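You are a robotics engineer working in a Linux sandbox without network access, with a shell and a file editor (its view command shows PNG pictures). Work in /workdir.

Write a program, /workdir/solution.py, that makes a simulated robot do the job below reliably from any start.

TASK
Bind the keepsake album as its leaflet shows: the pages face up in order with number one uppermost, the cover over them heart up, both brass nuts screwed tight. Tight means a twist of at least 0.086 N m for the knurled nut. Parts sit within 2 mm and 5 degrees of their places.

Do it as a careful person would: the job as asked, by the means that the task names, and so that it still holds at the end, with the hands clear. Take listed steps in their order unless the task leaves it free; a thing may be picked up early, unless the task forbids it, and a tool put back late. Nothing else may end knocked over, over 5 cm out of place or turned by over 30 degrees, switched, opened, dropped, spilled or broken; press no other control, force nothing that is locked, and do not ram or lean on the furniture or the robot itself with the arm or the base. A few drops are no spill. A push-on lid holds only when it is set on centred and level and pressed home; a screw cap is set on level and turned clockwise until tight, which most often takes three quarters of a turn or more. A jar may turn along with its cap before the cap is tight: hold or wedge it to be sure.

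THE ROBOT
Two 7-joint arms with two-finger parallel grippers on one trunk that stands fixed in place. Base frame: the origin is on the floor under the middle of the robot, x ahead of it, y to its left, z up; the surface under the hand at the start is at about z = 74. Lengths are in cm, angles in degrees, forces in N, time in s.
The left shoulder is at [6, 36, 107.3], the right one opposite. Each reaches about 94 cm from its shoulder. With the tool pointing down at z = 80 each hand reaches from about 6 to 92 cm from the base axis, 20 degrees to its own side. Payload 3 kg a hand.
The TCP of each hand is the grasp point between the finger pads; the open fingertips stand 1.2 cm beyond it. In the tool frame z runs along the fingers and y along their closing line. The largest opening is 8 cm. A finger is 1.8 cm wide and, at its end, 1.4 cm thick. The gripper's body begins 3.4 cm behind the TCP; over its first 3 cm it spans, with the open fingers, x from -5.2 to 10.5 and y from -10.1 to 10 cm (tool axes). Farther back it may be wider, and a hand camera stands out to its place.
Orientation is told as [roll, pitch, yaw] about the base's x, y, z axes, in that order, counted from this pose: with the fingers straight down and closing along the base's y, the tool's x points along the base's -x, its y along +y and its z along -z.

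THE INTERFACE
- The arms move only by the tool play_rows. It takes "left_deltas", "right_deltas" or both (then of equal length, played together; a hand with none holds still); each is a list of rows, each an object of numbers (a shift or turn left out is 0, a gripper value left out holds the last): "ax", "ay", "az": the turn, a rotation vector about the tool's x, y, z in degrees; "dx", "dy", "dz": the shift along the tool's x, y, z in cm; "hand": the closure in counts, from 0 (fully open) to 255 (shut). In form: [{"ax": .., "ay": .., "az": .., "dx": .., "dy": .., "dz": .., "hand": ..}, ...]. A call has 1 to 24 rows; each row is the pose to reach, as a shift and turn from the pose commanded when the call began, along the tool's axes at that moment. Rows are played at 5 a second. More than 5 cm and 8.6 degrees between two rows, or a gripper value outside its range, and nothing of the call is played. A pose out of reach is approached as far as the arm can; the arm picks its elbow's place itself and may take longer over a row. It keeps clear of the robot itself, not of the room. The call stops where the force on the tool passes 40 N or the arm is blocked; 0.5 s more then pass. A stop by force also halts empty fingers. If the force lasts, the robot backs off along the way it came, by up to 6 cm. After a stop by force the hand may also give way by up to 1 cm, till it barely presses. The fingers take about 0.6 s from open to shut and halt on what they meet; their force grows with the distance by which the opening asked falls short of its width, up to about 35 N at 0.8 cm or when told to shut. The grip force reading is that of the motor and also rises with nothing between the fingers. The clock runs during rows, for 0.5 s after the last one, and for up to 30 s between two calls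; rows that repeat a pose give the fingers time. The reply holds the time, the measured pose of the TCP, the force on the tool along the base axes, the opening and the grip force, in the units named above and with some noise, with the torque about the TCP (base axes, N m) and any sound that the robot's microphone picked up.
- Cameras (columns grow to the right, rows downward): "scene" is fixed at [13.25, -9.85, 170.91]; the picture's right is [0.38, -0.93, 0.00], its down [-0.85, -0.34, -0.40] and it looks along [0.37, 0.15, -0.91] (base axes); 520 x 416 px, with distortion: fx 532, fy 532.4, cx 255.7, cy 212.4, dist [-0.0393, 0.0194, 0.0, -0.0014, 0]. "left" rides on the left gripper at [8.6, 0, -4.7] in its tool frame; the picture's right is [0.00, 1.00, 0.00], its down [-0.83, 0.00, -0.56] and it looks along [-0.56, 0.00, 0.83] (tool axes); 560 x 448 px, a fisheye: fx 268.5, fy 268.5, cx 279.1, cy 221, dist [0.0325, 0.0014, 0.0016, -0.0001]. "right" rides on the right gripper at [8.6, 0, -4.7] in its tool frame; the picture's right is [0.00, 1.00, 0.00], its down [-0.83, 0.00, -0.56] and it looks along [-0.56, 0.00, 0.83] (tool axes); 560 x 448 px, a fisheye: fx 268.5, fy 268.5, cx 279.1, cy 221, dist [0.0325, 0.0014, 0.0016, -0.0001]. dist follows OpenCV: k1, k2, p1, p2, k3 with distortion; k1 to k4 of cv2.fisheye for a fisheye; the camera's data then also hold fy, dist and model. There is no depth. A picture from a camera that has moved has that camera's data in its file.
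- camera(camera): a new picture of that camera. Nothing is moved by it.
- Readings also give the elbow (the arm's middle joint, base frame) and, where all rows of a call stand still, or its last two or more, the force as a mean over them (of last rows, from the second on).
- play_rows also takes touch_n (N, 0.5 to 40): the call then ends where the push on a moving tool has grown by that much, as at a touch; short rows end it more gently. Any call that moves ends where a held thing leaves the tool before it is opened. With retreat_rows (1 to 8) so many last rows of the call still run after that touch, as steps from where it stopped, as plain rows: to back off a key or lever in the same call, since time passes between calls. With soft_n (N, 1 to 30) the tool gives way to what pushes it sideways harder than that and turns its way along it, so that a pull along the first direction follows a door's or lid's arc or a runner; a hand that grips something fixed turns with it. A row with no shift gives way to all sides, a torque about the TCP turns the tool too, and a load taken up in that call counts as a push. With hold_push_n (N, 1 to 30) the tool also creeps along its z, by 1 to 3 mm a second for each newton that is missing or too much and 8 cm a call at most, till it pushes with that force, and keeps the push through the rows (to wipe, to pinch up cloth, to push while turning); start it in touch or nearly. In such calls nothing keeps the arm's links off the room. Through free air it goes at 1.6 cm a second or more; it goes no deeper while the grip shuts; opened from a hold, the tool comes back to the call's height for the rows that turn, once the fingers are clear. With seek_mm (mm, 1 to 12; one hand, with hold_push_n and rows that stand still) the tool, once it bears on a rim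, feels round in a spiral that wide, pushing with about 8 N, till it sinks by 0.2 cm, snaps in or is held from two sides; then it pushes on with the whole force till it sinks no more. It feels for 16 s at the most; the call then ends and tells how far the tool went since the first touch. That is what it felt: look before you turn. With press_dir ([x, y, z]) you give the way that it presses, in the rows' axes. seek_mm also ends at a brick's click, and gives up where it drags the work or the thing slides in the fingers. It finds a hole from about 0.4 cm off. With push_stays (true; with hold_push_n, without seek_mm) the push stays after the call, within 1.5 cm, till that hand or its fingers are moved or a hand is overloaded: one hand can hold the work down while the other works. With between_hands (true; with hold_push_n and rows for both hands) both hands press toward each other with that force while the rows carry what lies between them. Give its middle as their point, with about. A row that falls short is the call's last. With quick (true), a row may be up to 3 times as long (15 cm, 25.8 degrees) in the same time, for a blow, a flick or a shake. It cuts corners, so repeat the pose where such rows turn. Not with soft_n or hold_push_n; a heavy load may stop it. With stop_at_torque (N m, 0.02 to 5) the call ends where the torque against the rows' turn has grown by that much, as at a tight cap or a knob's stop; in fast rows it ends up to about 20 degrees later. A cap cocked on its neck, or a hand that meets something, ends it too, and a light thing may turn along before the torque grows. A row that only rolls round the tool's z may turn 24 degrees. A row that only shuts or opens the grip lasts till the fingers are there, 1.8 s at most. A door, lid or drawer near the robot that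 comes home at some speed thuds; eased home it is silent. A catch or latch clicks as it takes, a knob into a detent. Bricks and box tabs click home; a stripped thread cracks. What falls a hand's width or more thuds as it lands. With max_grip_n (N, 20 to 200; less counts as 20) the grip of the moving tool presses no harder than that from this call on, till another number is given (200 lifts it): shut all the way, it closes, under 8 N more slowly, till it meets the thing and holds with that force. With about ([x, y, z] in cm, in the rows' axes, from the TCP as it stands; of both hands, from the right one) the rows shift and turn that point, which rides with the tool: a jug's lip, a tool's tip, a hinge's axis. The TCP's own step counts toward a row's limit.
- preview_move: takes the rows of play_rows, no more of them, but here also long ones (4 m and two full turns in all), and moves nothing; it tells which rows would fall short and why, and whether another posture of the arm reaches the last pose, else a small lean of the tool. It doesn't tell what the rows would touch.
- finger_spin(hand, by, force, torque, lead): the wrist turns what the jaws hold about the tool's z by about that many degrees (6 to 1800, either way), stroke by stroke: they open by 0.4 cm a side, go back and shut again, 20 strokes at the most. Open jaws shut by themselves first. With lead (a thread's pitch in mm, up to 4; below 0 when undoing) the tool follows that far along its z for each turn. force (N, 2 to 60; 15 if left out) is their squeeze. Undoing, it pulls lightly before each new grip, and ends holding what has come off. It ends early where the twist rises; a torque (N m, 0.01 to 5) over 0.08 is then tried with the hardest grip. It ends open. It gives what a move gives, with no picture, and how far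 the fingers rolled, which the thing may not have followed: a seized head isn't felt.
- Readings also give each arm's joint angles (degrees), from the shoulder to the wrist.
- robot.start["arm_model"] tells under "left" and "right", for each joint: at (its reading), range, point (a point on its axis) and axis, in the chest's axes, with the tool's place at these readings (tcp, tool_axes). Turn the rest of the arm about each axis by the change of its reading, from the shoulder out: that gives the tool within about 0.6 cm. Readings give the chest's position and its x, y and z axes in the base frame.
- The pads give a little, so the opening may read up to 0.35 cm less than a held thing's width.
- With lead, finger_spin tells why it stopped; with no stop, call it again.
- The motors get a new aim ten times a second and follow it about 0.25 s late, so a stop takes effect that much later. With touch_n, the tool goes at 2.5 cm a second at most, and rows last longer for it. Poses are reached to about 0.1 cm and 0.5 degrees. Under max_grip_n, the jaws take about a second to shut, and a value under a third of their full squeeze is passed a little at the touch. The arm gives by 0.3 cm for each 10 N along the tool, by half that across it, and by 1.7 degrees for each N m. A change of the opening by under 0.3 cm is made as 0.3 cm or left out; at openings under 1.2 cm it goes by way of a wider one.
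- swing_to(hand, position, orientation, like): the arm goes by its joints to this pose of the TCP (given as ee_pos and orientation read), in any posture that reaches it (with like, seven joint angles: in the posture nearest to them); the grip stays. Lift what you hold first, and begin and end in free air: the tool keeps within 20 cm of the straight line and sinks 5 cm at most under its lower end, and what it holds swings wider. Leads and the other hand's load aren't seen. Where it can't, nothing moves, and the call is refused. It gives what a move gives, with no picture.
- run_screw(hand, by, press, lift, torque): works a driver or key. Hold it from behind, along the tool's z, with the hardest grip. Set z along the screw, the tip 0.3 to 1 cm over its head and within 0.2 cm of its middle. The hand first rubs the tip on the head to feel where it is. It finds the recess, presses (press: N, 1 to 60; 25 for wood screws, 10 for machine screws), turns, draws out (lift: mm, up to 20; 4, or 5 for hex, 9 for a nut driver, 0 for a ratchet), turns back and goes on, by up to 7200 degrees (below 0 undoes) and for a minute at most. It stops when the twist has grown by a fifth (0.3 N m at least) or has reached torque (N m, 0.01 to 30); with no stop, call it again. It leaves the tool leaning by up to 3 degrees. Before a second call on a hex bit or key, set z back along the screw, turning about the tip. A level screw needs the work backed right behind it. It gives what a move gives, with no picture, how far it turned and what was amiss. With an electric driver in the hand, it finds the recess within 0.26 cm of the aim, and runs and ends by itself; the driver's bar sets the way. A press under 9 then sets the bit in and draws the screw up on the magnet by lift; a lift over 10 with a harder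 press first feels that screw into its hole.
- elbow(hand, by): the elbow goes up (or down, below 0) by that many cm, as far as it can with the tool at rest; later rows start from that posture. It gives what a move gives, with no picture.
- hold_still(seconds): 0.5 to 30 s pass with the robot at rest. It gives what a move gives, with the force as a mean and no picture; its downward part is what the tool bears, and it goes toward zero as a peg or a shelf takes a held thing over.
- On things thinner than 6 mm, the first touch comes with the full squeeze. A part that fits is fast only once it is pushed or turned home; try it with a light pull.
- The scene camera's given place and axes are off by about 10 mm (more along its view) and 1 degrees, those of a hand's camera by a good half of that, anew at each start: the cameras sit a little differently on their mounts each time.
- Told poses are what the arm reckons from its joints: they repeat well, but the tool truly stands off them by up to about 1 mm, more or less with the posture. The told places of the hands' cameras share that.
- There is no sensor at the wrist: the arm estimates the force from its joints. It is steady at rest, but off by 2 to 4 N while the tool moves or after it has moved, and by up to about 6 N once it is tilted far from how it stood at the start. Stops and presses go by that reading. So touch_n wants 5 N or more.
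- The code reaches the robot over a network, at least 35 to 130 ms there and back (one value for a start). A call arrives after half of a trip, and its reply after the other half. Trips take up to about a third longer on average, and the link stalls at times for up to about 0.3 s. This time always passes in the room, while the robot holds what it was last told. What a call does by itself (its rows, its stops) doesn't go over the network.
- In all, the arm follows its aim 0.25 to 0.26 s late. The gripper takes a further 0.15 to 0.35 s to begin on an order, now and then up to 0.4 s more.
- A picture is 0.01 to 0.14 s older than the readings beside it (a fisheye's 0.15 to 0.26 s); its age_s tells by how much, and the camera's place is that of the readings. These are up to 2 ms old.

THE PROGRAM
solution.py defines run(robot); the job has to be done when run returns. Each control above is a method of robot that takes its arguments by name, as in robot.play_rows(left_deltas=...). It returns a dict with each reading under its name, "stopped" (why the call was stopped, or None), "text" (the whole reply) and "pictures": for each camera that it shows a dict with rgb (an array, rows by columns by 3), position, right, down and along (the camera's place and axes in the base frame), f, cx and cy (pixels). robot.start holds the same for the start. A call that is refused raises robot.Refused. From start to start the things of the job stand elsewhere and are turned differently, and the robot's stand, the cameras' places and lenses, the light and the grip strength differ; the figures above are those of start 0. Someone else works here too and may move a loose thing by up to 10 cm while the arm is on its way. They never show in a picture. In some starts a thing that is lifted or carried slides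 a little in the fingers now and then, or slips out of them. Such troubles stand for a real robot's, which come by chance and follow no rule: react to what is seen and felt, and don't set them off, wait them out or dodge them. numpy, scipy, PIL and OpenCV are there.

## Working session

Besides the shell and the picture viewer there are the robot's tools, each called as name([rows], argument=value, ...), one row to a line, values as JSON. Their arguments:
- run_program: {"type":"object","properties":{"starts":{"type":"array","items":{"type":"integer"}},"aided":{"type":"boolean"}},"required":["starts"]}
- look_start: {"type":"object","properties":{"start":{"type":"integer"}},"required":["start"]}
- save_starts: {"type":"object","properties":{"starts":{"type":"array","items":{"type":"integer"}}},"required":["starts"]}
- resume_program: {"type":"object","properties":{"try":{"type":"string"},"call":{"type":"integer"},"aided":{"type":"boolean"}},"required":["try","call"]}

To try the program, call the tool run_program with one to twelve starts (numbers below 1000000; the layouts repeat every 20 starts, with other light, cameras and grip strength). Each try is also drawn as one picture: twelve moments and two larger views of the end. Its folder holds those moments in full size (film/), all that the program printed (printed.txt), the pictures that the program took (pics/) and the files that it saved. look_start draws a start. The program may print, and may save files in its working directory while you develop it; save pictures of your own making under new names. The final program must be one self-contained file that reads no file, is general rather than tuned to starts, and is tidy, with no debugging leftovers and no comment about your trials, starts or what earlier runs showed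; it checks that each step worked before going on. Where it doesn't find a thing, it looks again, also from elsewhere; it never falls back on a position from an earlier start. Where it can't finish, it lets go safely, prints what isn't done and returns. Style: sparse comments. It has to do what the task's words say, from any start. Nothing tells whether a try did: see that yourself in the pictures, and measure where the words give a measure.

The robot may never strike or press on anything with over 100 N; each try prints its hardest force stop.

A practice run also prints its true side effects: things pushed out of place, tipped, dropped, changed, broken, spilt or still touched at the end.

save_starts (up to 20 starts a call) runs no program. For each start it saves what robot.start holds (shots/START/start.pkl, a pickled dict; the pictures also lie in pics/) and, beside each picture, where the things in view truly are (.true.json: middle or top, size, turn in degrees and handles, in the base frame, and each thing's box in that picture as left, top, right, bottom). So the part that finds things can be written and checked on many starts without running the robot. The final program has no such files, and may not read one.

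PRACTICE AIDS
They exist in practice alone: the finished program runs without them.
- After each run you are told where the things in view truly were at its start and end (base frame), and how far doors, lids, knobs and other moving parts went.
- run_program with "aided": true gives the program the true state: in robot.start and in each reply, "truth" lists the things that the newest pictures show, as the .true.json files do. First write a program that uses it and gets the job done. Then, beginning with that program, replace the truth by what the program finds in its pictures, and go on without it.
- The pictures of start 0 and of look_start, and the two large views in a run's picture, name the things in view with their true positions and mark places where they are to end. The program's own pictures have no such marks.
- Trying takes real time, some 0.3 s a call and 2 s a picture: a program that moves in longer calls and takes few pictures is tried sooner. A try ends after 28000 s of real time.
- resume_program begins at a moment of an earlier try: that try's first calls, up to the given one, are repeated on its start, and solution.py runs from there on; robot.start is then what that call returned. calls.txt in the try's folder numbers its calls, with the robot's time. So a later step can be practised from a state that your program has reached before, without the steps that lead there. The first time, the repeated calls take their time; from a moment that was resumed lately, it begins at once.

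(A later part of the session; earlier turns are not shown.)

```bash
cd /workdir && wc -l src/*.py && cat src/a_head.py src/b_vision.py
```

```text
   97 src/a_head.py
  496 src/b_vision.py
  180 src/c_arm.py
  721 src/d_job.py
 1494 total
"""Binds the keepsake album: four pages and the cover onto the posts, then both nuts.

Lengths are in cm and angles in degrees.
"""
from collections import namedtuple
from functools import cached_property
from itertools import product

import cv2
import numpy as np
from scipy.ndimage import gaussian_filter1d
from scipy.optimize import least_squares
from scipy.spatial.transform import Rotation

HANDS, SIDES = ("left", "right"), (1, -1)
UP = np.array([0.0, 0.0, 1.0])
FLIP = np.diag([1.0, -1.0, -1.0])

TABLE_GUESS = 74.0
MAT_THICK, RISER = 0.9, 1.0
HALF_LENGTH, HALF_WIDTH = 7.0, 2.8
HOLE_X, HOLE_Y, HOLE_R = 5.8, 1.9, 0.35
BACK_THICK, PAGE_THICK, COVER_THICK = 0.5, 0.32, 0.4
POST_R, POST_HEIGHT = 0.3, 2.3
NUT_R, NUT_HEIGHT, PITCH = 0.9, 1.3, 0.1
TIP = 1.2
SWING_HEIGHT, CARRY_HEIGHT = 9.0, 5.2
GENTLE_GRIP, FULL_GRIP = 20, 200
SEAT_TORQUE, FINAL_TORQUE = 0.12, 0.16


class Trouble(Exception):
    pass


def unit(v):
    return v / (np.linalg.norm(v, axis=-1, keepdims=True) + 1e-12)


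def turn(vector):
    return Rotation.from_rotvec(vector, degrees=True).as_matrix()


def rotvec(matrix):
    return Rotation.from_matrix(matrix).as_rotvec(degrees=True)


def angle_between(a, b):
    return np.degrees(np.arccos(np.clip(unit(a) @ unit(b), -1, 1)))


def heading(v):
    return np.degrees(np.arctan2(v[1], v[0]))


def wrap(angle):
    return (angle + 180) % 360 - 180


def tool_axes(yaw, pitch=0.0, roll=0.0):
    return Rotation.from_euler("xyz", [roll, pitch, yaw], degrees=True).as_matrix() @ np.diag([-1.0, 1.0, -1.0])


class Pose(namedtuple("Pose", "R p")):
    def __call__(self, points):
        return np.asarray(points, float) @ self.R.T + self.p

    def __matmul__(self, other):
        return Pose(self.R @ other.R, self(other.p))

    def inverse(self):
        return Pose(self.R.T, -self.R.T @ self.p)

    def shifted(self, by):
        return Pose(self.R, self.p + by)

    def nudged(self, step):
        return Pose(self.R @ turn(step[3:]), self(step[:3]))

    def at_height(self, z):
        return Pose(self.R, np.array([self.p[0], self.p[1], z]))

    @property
    def tilt(self):
        return angle_between(self.R[:, 2], UP)


def level_pose(x, y, z, yaw=0.0):
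    return Pose(turn(UP * yaw), np.array([x, y, z], float))


def tool_pose(point, yaw, pitch=0.0):
    return Pose(tool_axes(yaw, pitch), np.array(point, float))


def yaw_of(tool):
    return wrap(heading(tool.R[:, 1]) - 90)


# ---------------------------------------------------------------- pictures

def told_pose(picture):
    axes = np.array([picture[k] for k in ("right", "down", "along")], float).T
    return Pose(Rotation.from_matrix(axes).as_matrix(), np.array(picture["position"], float))


class Mount:
    """A hand camera's told seat on the tool, and what is learned: its true offset and its colour cast."""

    def __init__(self, seat):
        self.seat = seat
        self.offset = np.zeros(6)
        self.cast = np.zeros(2, np.float32)


class View:
    def __init__(self, picture, mount, opening):
        self.mount, self.opening = mount, opening
        self.rgb = np.asarray(picture["rgb"], np.float32)
        self.told = told_pose(picture)
        self.tool = self.told @ mount.seat.inverse()
        self.focal = np.array([picture["f"], picture.get("fy", picture["f"])])
        self.centre = np.array([picture["cx"], picture["cy"]])
        self.dist = picture["dist"]
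        logs = np.log(cv2.GaussianBlur(self.rgb, (0, 0), 0.7) + 8)
        self.tint = logs[..., [0, 2]] - logs[..., [1]]
        self.light = logs.mean(-1)
        self.left_out = np.zeros(self.light.shape, np.uint8)

    @property
    def camera(self):
        return self.told.nudged(self.mount.offset)

    @property
    def colour(self):
        return self.tint - self.mount.cast

    @cached_property
    def brass(self):
        """Brass by its colour, with the glints on it."""
        bright = self.rgb[..., :2] > np.maximum(0.8 * self.rgb[..., :2].max((0, 1)), 170)
        around = cv2.resize(cv2.medianBlur(np.uint8(self.light[::4, ::4] * 40), 31), self.light.shape[::-1]) / 40
        brass = is_brass(self.colour)
        count, parts = cv2.connectedComponents(np.uint8(bright.all(-1) & (self.light > around + 0.25)))
        beside = cv2.dilate(brass, np.ones((5, 5))) > 0.5
        glint = np.bincount(parts[beside], minlength=count) > 0.08 * np.bincount(parts.ravel())
        glint[0] = False
        return np.maximum(brass, glint[parts])

    @cached_property
    def stands_out(self):
        around = np.float32(cv2.medianBlur(np.uint8(self.rgb), 61))
        return ramp(np.linalg.norm(np.log((self.rgb + 8) / (around + 8)), axis=-1), 0.2, 0.45)

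    def project(self, points):
        c = self.camera.inverse()(points)
        r = np.hypot(c[..., 0], c[..., 1]) + 1e-9
        t = np.arctan2(r, c[..., 2])
        t = t * np.polyval([*self.dist[3::-1], 1], t * t)
        return self.centre + self.focal * c[..., :2] * (t / r)[..., None]

    def ray(self, uv):
        flat = (uv - self.centre) / self.focal
        r = t = np.linalg.norm(flat)
        for _ in range(5):
            t = r / np.polyval([*self.dist[3::-1], 1], t * t)
        return self.camera.R @ np.append(unit(flat) * np.sin(t), np.cos(t))

    def sees(self, points):
        """Which points lie in the picture and not behind the gripper."""
        uv = self.project(points)
        size = np.array(self.rgb.shape[1::-1])
        inside = ((uv > 3) & (uv < size - 4)).all(-1) & (np.linalg.norm(uv - size / 2, axis=-1) < 0.505 * size[0])
        back = self.tool.inverse()
        eye, q = back(self.camera.p), back(points)
        along = eye[0] / np.maximum(eye[0] - q[..., 0], 1e-3)
        y, z = np.moveaxis(eye[1:] + (q[..., 1:] - eye[1:]) * along[..., None], -1, 0)
        side = np.abs(y) - self.opening / 2
        finger = (z < 2.1) & (side > -0.15) & (side < 2.2 + np.clip(1.2 - z, 0, 2)) & (along < 1.15)
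        return inside & ~finger & (z > -2.2)

    def leave_out(self, cloud):
        if self.sees(cloud).any():
            cv2.fillConvexPoly(self.left_out, cv2.convexHull(np.int32(np.round(self.project(cloud)))), 1)

    def sample(self, image, uv):
        uv = uv.astype(np.float32)
        return cv2.remap(image, uv[..., 0], uv[..., 1], cv2.INTER_LINEAR, borderMode=cv2.BORDER_REPLICATE)


def ramp(value, zero, one):
    return np.clip((value - zero) / (one - zero), 0, 1)


# Colours are log(R/G) and log(B/G), counted from those of the mat.

def is_brass(c):
    return ramp(c[..., 1], -0.55, -0.9) * ramp(c[..., 0], -0.05, 0.1) * ramp(c[..., 0], 0.95, 0.75)


def off_mat(c):
    return np.hypot(c[..., 0] / 0.18, c[..., 1] / 0.2) > 1.35


def is_green(c):
    return ramp(c[..., 0], -0.15, -0.35) * ramp(c[..., 1], -0.15, -0.4)


def is_pink(c):
    return ramp(c.sum(-1), 0.08, 0.2) * ramp(c[..., 0], 0.04, 0.12) * ramp(c[..., 1], -0.15, 0.0) * ramp(c[..., 0], 0.95, 0.75)


def is_yellow(c):
    return ramp(c[..., 0] * 0.8 + c[..., 1], -0.25, -0.45) * ramp(c[..., 0], -0.2, -0.05) * ramp(c[..., 0], 0.5, 0.35)


def is_blue(c):
    return ramp(c[..., 1], 0.15, 0.33) * ramp(c[..., 0], 0.0, -0.12)


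def is_teal(c):
    return ramp(c[..., 0], -0.1, -0.25) * ramp(np.abs(c[..., 1] - 0.03), 0.27, 0.14)


class Chart:
    """A level grid over the table, onto which pictures are laid."""

    def __init__(self, centre, half, z, scale):
        self.scale = scale
        self.corner = np.array(centre[:2], float) - half
        nx, ny = (np.broadcast_to(half, 2) * 2 * scale).astype(int)
        x, y = np.meshgrid(np.arange(nx) / scale, np.arange(ny) / scale)
        self.points = np.stack([x + self.corner[0], y + self.corner[1], np.full(x.shape, z)], -1)

    def lay(self, view):
        """The view's colours on the grid, and where they count."""
        steep = unit(view.camera.p - self.points)[..., 2] > 0.45
        return view.sample(view.colour, view.project(self.points)), view.sees(self.points) & steep

    def cells(self, points):
        return (np.asarray(points)[..., :2] - self.corner) * self.scale

    def read(self, image, points):
        x, y = np.moveaxis(np.round(self.cells(points)).astype(int), -1, 0)
        return image[np.clip(y, 0, image.shape[0] - 1), np.clip(x, 0, image.shape[1] - 1)]


def learn_cast(view, chart):
    """The mat is the commonest smooth, bright, bluish-grey colour on the table."""
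    uv = view.project(chart.points)
    tint, light = view.sample(view.tint, uv), view.sample(view.light, uv)
    good = chart.lay(view)[1] & (light > 4.2) & (light < 5.45)
    tint = tint[good]
    warmth = tint[:, 0] - tint[:, 1]
    tint = tint[warmth < np.percentile(warmth, 90) - 0.35] if np.ptp(np.percentile(warmth, [30, 90])) > 0.4 else tint
    cast = np.median(tint, 0)
    for _ in range(4):
        cast = np.median(tint[np.linalg.norm(tint - cast, axis=1) < 0.1], 0)
    view.mount.cast = cast.astype(np.float32)


# ---------------------------------------------------------------- shapes

def ring(radius, z, count=48):
    a = np.linspace(0, 2 * np.pi, count, endpoint=False)
    return np.stack([radius * np.cos(a), radius * np.sin(a), np.full(count, z)], -1)


def rectangle(x0, x1, half, corner):
    """Points on a rectangle's sides, short of the corners, and their outward directions."""
    long, short = np.arange(x0 + corner, x1 - corner, 0.3), np.linspace(corner - half, half - corner, 22)
    points, out = [], []
    for s, end in ((1, x1), (-1, x0)):
        points += [[x, s * half, 0] for x in long] + [[end, y, 0] for y in short]
        out += [[0, s, 0]] * len(long) + [[s, 0, 0]] * len(short)
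    return np.array(points, float), np.array(out, float)


def silhouette(cloud, eye, count):
    """Evenly spaced points on the outline of a convex cloud, and their outward directions."""
    along = unit(cloud.mean(0) - eye)
    a = unit(np.cross(along, [0.6, 0.8, 0.01]))
    plane = np.array([a, np.cross(along, a)])
    flat = (cloud - eye) @ plane.T / ((cloud - eye) @ along)[:, None]
    order = cv2.convexHull(np.float32(flat * 100), returnPoints=False).ravel()
    order = np.append(order, order[0])
    run = np.append(0, np.cumsum(np.linalg.norm(np.diff(flat[order], axis=0), axis=1)))
    at = np.linspace(0, run[-1], count, endpoint=False)
    points = np.stack([np.interp(at, run, cloud[order, k]) for k in range(3)], -1)
    tangent = np.roll(points, -1, 0) - np.roll(points, 1, 0)
    out = unit(np.cross(tangent, points - eye))
    return points, out * np.sign((out * (points - cloud.mean(0))).sum(-1))[:, None], unit(tangent)


class Sheet:
    """A page or cover. Origin in the middle of its face, x toward the holes."""
    trust = 0.0

    def __init__(self, name, matches, thick, kind="page"):
        self.name, self.matches, self.thick, self.kind = name, matches, thick, kind

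    def shows(self, view):
        return self.matches(view.colour)

    def outline(self, eye):
        points, out = rectangle(-HALF_LENGTH, HALF_LENGTH, HALF_WIDTH, 0.55)
        if self.kind == "back":
            return points, out, np.cross(out, UP)
        # Where the side shows, its lower edge is the outline; a sliver of side blurs the edge.
        sight = eye - points
        side = (sight * out).sum(-1) * self.thick / (sight ** 2).sum(-1)
        points[side > 0, 2] = -self.thick
        if self.kind == "page":
            clear = (side < 0.001) | (side > 0.013)
            frame, away = rectangle(-4.8, 3.8, 2.4, 0.3)
            points, out = np.vstack([points[clear], frame + 0.02 * UP]), np.vstack([out[clear], -away])
        for s in (1, -1):
            inward = -ring(1, 0, 24)
            rim = [HOLE_X, s * HOLE_Y, 0] - HOLE_R * inward
            near = (unit((eye - rim) * [1, 1, 0]) * inward).sum(-1) < -0.3
            points, out = np.vstack([points, rim[near]]), np.vstack([out, inward[near]])
        return points, out, np.cross(out, UP)

    def pattern(self, x, y):
        """Masks over the face: its own colour, other colours, and the heart's place."""
        def box(x0, x1, half):
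            return (x > x0) & (x < x1) & (np.abs(y) < half)
        face, round_it = box(-6.8, 6.8, 2.65), box(-8.2, 8.2, 4.0) & ~box(-7.2, 7.2, 3.0)
        heart = np.hypot(x - 1.7, y) < 1.0
        if self.kind == "page":
            frame, disc = box(-5.0, 3.8, 2.4), np.hypot(x + 5.95, y) < 0.8
            return face & ~frame & ~disc, [round_it, disc | (frame & ~box(-4.7, 3.5, 2.1))], heart
        return face & (np.hypot(x - 1.7, y) > 1.8), [round_it], heart


class Posts:
    """The upper ends of the posts on the given sides, in the frame of the back cover."""
    trust = 0.25

    def __init__(self, sides):
        self.tips = np.array([[HOLE_X, s * HOLE_Y, POST_HEIGHT] for s in sides])

    def shows(self, view):
        """By colour alone the yellow page would pass for brass."""
        return view.brass * view.stands_out

    def outline(self, eye):
        end = np.vstack([ring(POST_R, -0.6), ring(POST_R, -0.16), ring(0.18, 0)])
        points, out, tangent = (np.vstack(p) for p in zip(*[silhouette(end + tip, eye, 48) for tip in self.tips]))
        keep = points[:, 2] > POST_HEIGHT - 0.58
        return points[keep], out[keep], tangent[keep]


class Nut:
    """Origin in the middle, z along the thread. The side mirrors what it stands on, so its foot can be left out."""
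    trust = 0.05
    cloud = np.vstack([ring(NUT_R - inset, s * (NUT_HEIGHT / 2 - drop))
                       for s in (1, -1) for inset, drop in ((0.02, 0.1), (0.1, 0))])

    def __init__(self, lowest):
        self.lowest = lowest

    def shows(self, view):
        return view.brass

    def outline(self, eye):
        points, out, tangent = silhouette(self.cloud, eye, 64)
        keep = points[:, 2] > self.lowest
        return points[keep], out[keep], tangent[keep]


SHEETS = [Sheet("page four", is_green, PAGE_THICK), Sheet("page three", is_pink, PAGE_THICK),
          Sheet("page two", is_yellow, PAGE_THICK), Sheet("page one", is_blue, PAGE_THICK),
          Sheet("the cover", is_teal, COVER_THICK, "cover")]
BACK = Sheet("the back cover", is_teal, BACK_THICK, "back")
POSTS, NUT, NUT_TOP = Posts(SIDES), Nut(-NUT_HEIGHT), Nut(-0.3)


def search_sheet(sheet, view, chart, yaws):
    """The best level pose of a sheet on the chart, and its score (1 is a full match)."""
    colour, seen = chart.lay(view)
    own = np.float32((sheet.matches(colour) - 0.5) * seen)
    red = np.float32(ramp(colour[..., 0], 0.6, 0.9) * ramp(colour[..., 1], -0.4, -0.2) * seen)
    reach = int(9.2 * chart.scale)
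    gx, gy = np.meshgrid(*[np.arange(-reach, reach + 1) / chart.scale] * 2)

    def mean(image, weights):
        return cv2.filter2D(image, -1, np.float32(weights), borderType=cv2.BORDER_CONSTANT)

    best = (-9, None)
    for yaw in yaws:
        c, s = np.cos(np.radians(yaw)), np.sin(np.radians(yaw))
        face, others, heart = sheet.pattern(c * gx + s * gy, c * gy - s * gx)
        score = mean(own, face / face.sum() - sum(m / m.sum() for m in others) / len(others))
        if sheet.kind == "cover":
            score += 0.5 * (mean(red, heart / heart.sum()) - 1)
        elif sheet.kind == "back":
            score -= 3 * mean(red, (face | heart) / heart.sum())
        at = np.unravel_index(score.argmax(), score.shape)
        if score[at] > best[0]:
            best = (score[at], level_pose(*chart.points[at], yaw))
    return best


# ---------------------------------------------------------------- fitting outlines

Fit = namedtuple("Fit", "pose share")


def edge_profiles(shape, pose, view, reach):
    """How much of an edge there is along each outline point's normal, in half pixels."""
    points, out, tangent = shape.outline(pose.inverse()(view.camera.p))
    keep = view.sees(pose(points))
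    if keep.sum() < 8:
        return None
    points, out, tangent = points[keep], out[keep], tangent[keep]
    uv = view.project(pose(points))
    along = unit(view.project(pose(points + 0.01 * tangent)) - uv)
    normal = along[:, ::-1] * [1, -1]
    normal *= np.sign((normal * (view.project(pose(points + 0.01 * out)) - uv)).sum(-1))[:, None]
    steps = np.arange(-2 * reach - 6, 2 * reach + 7) / 2
    line = uv[:, None] + steps[None, :, None] * normal[:, None]
    rgb, own = (np.mean([view.sample(image, line + k * along[:, None]) for k in (-1, 0, 1)], 0)
                for image in (view.rgb, shape.shows(view)))
    slope = np.linalg.norm(gaussian_filter1d(rgb, 1.4, axis=1, order=1), axis=-1)
    n = len(steps)
    step = sum(own[:, 6 - k:n - 6 - k] - own[:, 6 + k:n - 6 + k] for k in range(3, 7)) / 4
    contrast = slope[:, 6:-6] / (rgb[:, 6:-6].mean(-1) + 25)
    return points, uv, normal, slope, contrast * (np.clip(step, 0, 1) + shape.trust)


def find_edges(shape, pose, view, reach):
    found = edge_profiles(shape, pose, view, reach)
    if found is None:
        return None
    points, uv, normal, slope, score = found
    rows = np.arange(len(points))
    k = score.argmax(1)
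    weight = ramp(score[rows, k], 0.003, 0.02)
    k = k + 6
    k = k - 2 + np.stack([slope[rows, k + d] for d in range(-2, 3)], -1).argmax(1)
    a, b, c = (slope[rows, k + d] for d in (-1, 0, 1))
    part = np.clip(0.5 * (c - a) / np.maximum(2 * b - a - c, 1e-6), -1, 1)
    return points, uv + normal * ((k + part - 6) / 2 - reach)[:, None], normal, weight


def fit(shape, start, views, spread, reaches=(8, 5, 3, 2), mount=None):
    """Moves the shape (and the camera's seat, if given) till its outline lies on the views' edges.

    spread is the doubt about start, along and about the shape's own axes.
    """
    doubt = np.array([*spread, *([1.0] * 3 + [1.5] * 3 if mount else [])], float)
    x = np.append(np.zeros(6), mount.offset if mount else [])
    share = 0.0

    def misses(x, edges):
        if mount:
            mount.offset = x[6:]
        pose = start.nudged(x[:6])
        return np.concatenate([((v.project(pose(p)) - uv) * n).sum(-1) for v, (p, uv, n, _) in edges])

    for reach in reaches:
        edges = [(v, find_edges(shape, start.nudged(x[:6]), v, reach)) for v in views]
        edges = [e for e in edges if e[1] is not None]
        if not edges:
            return Fit(start, 0.0)
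        weight = np.concatenate([e[3] for _, e in edges])
        for scale in (max(reach / 2, 0.8), max(reach / 4, 0.5), max(reach / 6, 0.5)):
            miss = misses(x, edges)
            slopes = np.stack([(misses(x + 1e-4 * d, edges) - miss) / 1e-4 for d in np.eye(len(x))], -1)
            w = weight / (1 + (miss / scale) ** 2)
            x = x - np.linalg.solve(slopes.T @ (slopes * w[:, None]) + np.diag(doubt ** -2), slopes.T @ (w * miss) + x / doubt ** 2)
        share = float(np.mean((weight > 0.3) & (np.abs(misses(x, edges)) < 1.0)))
    return Fit(start.nudged(x[:6]), share)


def agreement(shape, pose, views):
    """The share of the outline that lies on edges, with the shape kept where it is."""
    return fit(shape, pose, views, [1e-3] * 6, (2,)).share


def find_sheet(sheet, view, near, reach, yaws):
    """Searches one view around a pose, then fits the outline."""
    score, pose = search_sheet(sheet, view, Chart(near.p, reach + 7, near.p[2], 4), heading(near.R[:, 0]) + yaws)
    return fit(sheet, pose, [view], (1, 1, 1, 3, 3, 5), (10, 8, 5, 3, 2)) if score > 0.3 else Fit(pose, 0.0)


def calibrate(sheet, near, views):
    """Learns the camera's seat from views of one sheet at rest. Gives the sheet's fit."""
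    mount = views[0].mount
    mount.offset = np.zeros(6)
    found = [(v, find_sheet(sheet, v, near, 4, np.arange(-9, 10, 3))) for v in views]
    found = [(v, v.told.inverse() @ f.pose) for v, f in found if f.share > 0.5]
    if len(found) < len(views) - 1:
        return Fit(near, 0.0)
    corners = [[x, y, 0] for x in (-6, 6) for y in (-2, 2)]

    def misses(x):
        return np.ravel([(v.told.nudged(x[6:]) @ seen)(corners) - near.nudged(x[:6])(corners) for v, seen in found])

    x = least_squares(misses, np.zeros(12), loss="soft_l1", f_scale=0.1).x
    mount.offset = x[6:]
    pose = fit(sheet, near.nudged(x[:6]), views, (1, 1, 1, 3, 3, 5), (5, 3, 2, 2), mount).pose
    return Fit(pose, min(agreement(sheet, pose, [v]) for v in views))


# ---------------------------------------------------------------- nuts in pictures

def measure_patch(view, pixels, z):
    """A patch's place at height z, its convex outline, and its width and length there."""
    hull = cv2.convexHull(pixels)
    m = cv2.moments(hull)
    ray = view.ray(np.array([m["m10"], m["m01"]]) / max(m["m00"], 1))
    distance = (z - view.camera.p[2]) / min(ray[2], -0.4)
    sides = (np.sort(cv2.minAreaRect(hull)[1]) + 1) * distance / view.focal[0]
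    return view.camera.p + distance * ray, hull, sides * (m["m00"] >= 12 and ray[2] < -0.4)


def brass_blobs(view, z):
    """The places at height z and the outlines of brass patches of a nut's size. One of two nuts' size is halved."""
    mask = cv2.morphologyEx(np.uint8(view.brass * (1 - view.left_out) > 0.4), cv2.MORPH_CLOSE, np.ones((3, 3)))
    patches = []
    for contour in cv2.findContours(mask, cv2.RETR_EXTERNAL, cv2.CHAIN_APPROX_NONE)[0]:
        pixels = contour[:, 0]
        patches.append(measure_patch(view, pixels, z))
        width, length = patches[-1][2]
        if 1.5 < width < 2.9 < length < 5.2:
            centred = pixels - pixels.mean(0)
            along = centred @ np.linalg.svd(centred, full_matrices=False)[2][0]
            patches[-1:] = [measure_patch(view, pixels[half], z) for half in (along < 0, along >= 0)]
    return [(place, hull) for place, hull, (width, length) in patches
            if width > 0.6 and 1.2 < length < 3.3 and view.sees(place)]


def overlap(pose, view, hull):
    outline = cv2.convexHull(np.float32(view.project(pose(Nut.cloud))))
    hull = np.float32(hull)
    common = cv2.intersectConvexConvex(outline, hull)[0]
    return common / (cv2.contourArea(outline) + cv2.contourArea(hull) - common)


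def knurling(lying, view):
    """How plainly grooves run along the upper side of a nut that is taken to lie."""
    x, z = np.meshgrid(np.radians(np.arange(-35, 36, 2.0)), np.arange(-0.45, 0.46, 0.03))
    x = x + np.arctan2(*lying.inverse()(view.camera.p)[1::-1])
    light = view.sample(view.light, view.project(lying(np.stack([NUT_R * np.cos(x), NUT_R * np.sin(x), z], -1))))
    along, across = np.gradient(light - cv2.GaussianBlur(light, (0, 0), 3))
    return np.median(np.abs(across)) - np.median(np.abs(along))


def measure_nut(views, near):
    """Fits a standing or a lying nut to views from several places. Its z points up or to either end."""
    hulls, across, places = [], [], []
    for view in views:
        blobs = [b for b in brass_blobs(view, near[2]) if np.linalg.norm(b[0] - near) < 2.2]
        if not blobs:
            return None
        place, hull = min(blobs, key=lambda b: np.linalg.norm(b[0] - near))
        ray = unit(place - view.camera.p)
        hulls.append(hull)
        across.append(np.eye(3) - np.outer(ray, ray))
        places.append(across[-1] @ place)
    middle = np.linalg.solve(sum(across) + 0.01 * np.eye(3), sum(places) + 0.01 * near)

    def match(pose):
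        return np.mean([overlap(pose, view, hull) for view, hull in zip(views, hulls)])

    lying = max((Pose(turn(UP * a) @ turn([0, 90, 0]), middle) for a in range(0, 180, 10)), key=match)
    lying = fit(NUT, lying, views, (0.3, 0.3, 0.3, 8, 3, 0.01), (7, 4, 3, 2))
    standing = fit(NUT_TOP, Pose(np.eye(3), middle), views, (0.3, 0.3, 0.3, 0.3, 0.3, 0.01), (7, 4, 3, 2))
    grooves = np.median([knurling(lying.pose, view) for view in views])
    evidence = match(lying.pose) - match(standing.pose) + 0.3 * (lying.share - standing.share) + 20 * (grooves - 0.007)
    best = lying if evidence > 0 else standing
    return best.pose if match(best.pose) > 0.55 and best.share > 0.4 else None


def hole_contrast(pose, view):
    """How much darker than its rim the middle of the end that faces the camera is."""
    end = np.sign(pose.inverse()(view.camera.p)[2]) * NUT_HEIGHT / 2
    rings = pose(np.array([ring(r, end, 24) for r in (0.05, 0.13, 0.21, 0.44, 0.52, 0.6)]))
    light = view.sample(view.light, view.project(rings))
    inside, outside = light[:3].mean(0), light[3:].mean(0)
    expected = outside.mean() + (outside - np.roll(outside, 12)) / 8
    return np.sort(expected - inside)[-10:].mean()


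def closed_end(pose, views):
    """The direction of the nut's closed end, from the views that face one of its ends best."""
    axis = pose.R[:, 2]
    facing = np.array([axis @ unit(view.camera.p - pose.p) for view in views])
    useful = np.flatnonzero(np.abs(facing) > 0.6 * np.abs(facing).max())
    votes = [facing[k] * np.clip(0.22 - hole_contrast(pose, views[k]), -0.3, 0.3) for k in useful]
    return axis if sum(votes) > 0 else -axis
```

```bash
cd /workdir && cat src/c_arm.py
```

```text
# ---------------------------------------------------------------- arms

class Arm:
    def __init__(self, robot, side, readings):
        self.robot, self.side, self.readings = robot, side, readings
        self.sign = 1 if side == "left" else -1
        self.model = {k: np.array(v, float) for k, v in robot.start["arm_model"][side].items()}
        self.chest = Pose(np.array(readings["chest axes"]).T, np.array(readings["chest position"]))
        self.shoulder = self.chest(self.model["point"][0])
        self.mount = Mount(self.tool.inverse() @ told_pose(robot.start["pictures"][side]))
        self.mat = TABLE_GUESS + MAT_THICK
        self.aim = self.tool
        self.home = None
        self.calibrated = self.parked = False

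    def read(self, name):
        return np.array(self.readings[f"{self.side}_{name}"], float)

    @property
    def tool(self):
        roll, pitch, yaw = self.read("orientation")
        return Pose(tool_axes(yaw, pitch, roll), self.read("ee_pos"))

    @property
    def opening(self):
        return float(self.read("width"))

    @property
    def empty(self):
        return self.home is None or self.opening < 0.8

    def call(self, control, **arguments):
        reply = getattr(self.robot, control)(**arguments)
        self.readings.update(reply)
        return reply

    def look(self):
        self.call("hold_still", seconds=0.5)
        return View(self.robot.camera(camera=self.side)["pictures"][self.side], self.mount, self.opening)

    def forward(self, joints):
        m, pose = self.model, self.chest
        for R, point in zip(turn(m["axis"] * (joints - m["at"])[:, None]), m["point"]):
            pose = pose @ Pose(R, point - R @ point)
        return pose @ Pose(m["tool_axes"].T, m["tcp"])

    def posture(self, pose):
        """Joint angles for a pose with the elbow as upright as may be, or None."""
        low, high = self.model["range"].T + np.array([[4], [-4]])
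        bearing = -self.sign * heading(pose.p - self.shoulder)
        wrist = wrap(bearing + self.sign * yaw_of(pose) + 45) - 45
        rest = np.array([bearing, 25, 0, 125, 0, 35, wrist])

        def miss(joints):
            off = pose.inverse() @ self.forward(joints)
            return np.concatenate([off.p * 3, rotvec(off.R), (joints - rest) * [0.02, 0, 0.03, 0, 0.02, 0, 0]])

        for swivel in (0, 25, -25):
            start = np.clip(rest + swivel * np.array([1, 0, -1, 0, 1, 0, 0]), low + 1, high - 1)
            found = least_squares(miss, start, bounds=(low, high), xtol=1e-4, ftol=1e-4, max_nfev=40)
            if np.abs(found.fun[:6]).max() < 0.3:
                return found.x
        return None

    def reaches(self, *poses):
        return all(self.posture(pose) is not None for pose in poses)

    def play(self, poses, **options):
        """Plays the poses and rests at the last. True unless something stopped the arm."""
        poses, opening = [*poses, poses[-1]], self.opening
        self.parked = False
        for k in range(0, len(poses), 24):
            part = poses[k:k + 24]
            steps = [self.aim.inverse() @ pose for pose in part]
            rows = [dict(zip(("dx", "dy", "dz", "ax", "ay", "az"), map(float, [*s.p, *rotvec(s.R)]))) for s in steps]
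            reply = self.call("play_rows", **{f"{self.side}_deltas": rows}, **options)
            if reply["stopped"] or "out of reach" in reply["text"]:
                self.aim = self.tool
                if "left the tool" in reply["text"]:
                    # Left to close, the fingers could catch a post.
                    self.grip(opening + 1.4)
                return False
            self.aim = part[-1]
        return True

    def glide(self, *poses, step=3.5, **options):
        """Straight lines through the poses."""
        path = [self.aim]
        for end in poses:
            start = path[-1]
            shift, spin = end.p - start.p, rotvec(start.R.T @ end.R)
            count = int(max(1, np.ceil(np.linalg.norm(shift) / step), np.ceil(np.linalg.norm(spin) / 7.5)))
            path += [Pose(start.R @ turn(spin * f), start.p + shift * f) for f in np.arange(1, count + 1) / count]
        return self.play(path[1:], **options)

    def lower(self, pose, step=0.15):
        """Feels its way down to a pose and gives how far short of it a firm touch came."""
        for _ in range(4):
            before = self.tool.p[2]
            if self.glide(pose, step=step, touch_n=7):
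                return 0.0
            if before - self.tool.p[2] < 0.12:
                break
        return float(self.tool.p[2] - pose.p[2])

    def rise(self, height):
        """Straight up, also past a slip, till the TCP is at least that far over the mat."""
        for _ in range(2):
            if self.aim.p[2] < self.mat + height:
                self.glide(self.aim.at_height(self.mat + height), step=1.5)

    def swing(self, pose):
        joints = self.posture(pose)
        if joints is None:
            return False
        angles = Rotation.from_matrix(pose.R @ tool_axes(0)).as_euler("xyz", degrees=True)
        try:
            reply = self.call("swing_to", hand=self.side, position=pose.p.tolist(),
                              orientation=angles.tolist(), like=joints.tolist())
        except self.robot.Refused:
            return False
        self.parked = False
        self.aim = self.tool if reply["stopped"] else pose
        return not reply["stopped"]

    def move(self, pose):
        """Near poses in a line, far ones by the joints, well over the table."""
        if np.linalg.norm(pose.p - self.aim.p) < 14 and np.linalg.norm(rotvec(self.aim.R.T @ pose.R)) < 32:
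            return self.glide(pose)
        self.rise(SWING_HEIGHT)
        over = pose.at_height(max(pose.p[2], self.mat + SWING_HEIGHT))
        return self.swing(over) and (over.p[2] == pose.p[2] or self.glide(pose))

    def carry(self, pose, height):
        """Takes a held thing low over the table to above a pose."""
        over = pose.at_height(max(pose.p[2], self.mat + height))
        joints = self.posture(over)
        if joints is None:
            return False
        self.rise(height)
        if self.empty:
            return False
        if abs(joints[6] - self.read("joint angles")[6]) > 150:
            return self.move(over)
        return self.glide(over, step=2.5)

    def park(self):
        if not self.parked:
            self.rise(SWING_HEIGHT)
            self.parked = self.swing(tool_pose(self.shoulder + [34, 0, 20], 0))

    def grip(self, opening, force=GENTLE_GRIP):
        row = {"hand": float(np.clip(255 * (1 - opening / 8), 0, 255))}
        self.call("play_rows", **{f"{self.side}_deltas": [row] * 2}, max_grip_n=force)
        self.home = None

    def holds(self, width):
        return not self.empty and abs(self.opening - width + 0.08) < 0.3

    def take(self, width):
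        self.grip(0)
        self.home = self.aim
        return self.holds(width)

    def put_back(self):
        """Sets what is still held down where it belongs, and lets go."""
        if self.home is None:
            return
        home = self.home
        if self.carry(home, CARRY_HEIGHT) and self.glide(home.shifted(UP * 1.2), step=1.5):
            self.lower(home)
        self.grip(self.opening + 1.6)

    def spin(self, by, torque):
        """Turns a nut with the fingers. True if the twist rose to the torque."""
        reply = self.call("finger_spin", hand=self.side, by=by, lead=float(np.copysign(10 * PITCH, by)), torque=torque, force=15)
        self.aim = self.tool
        return "twist" in (reply["stopped"] or "")
```

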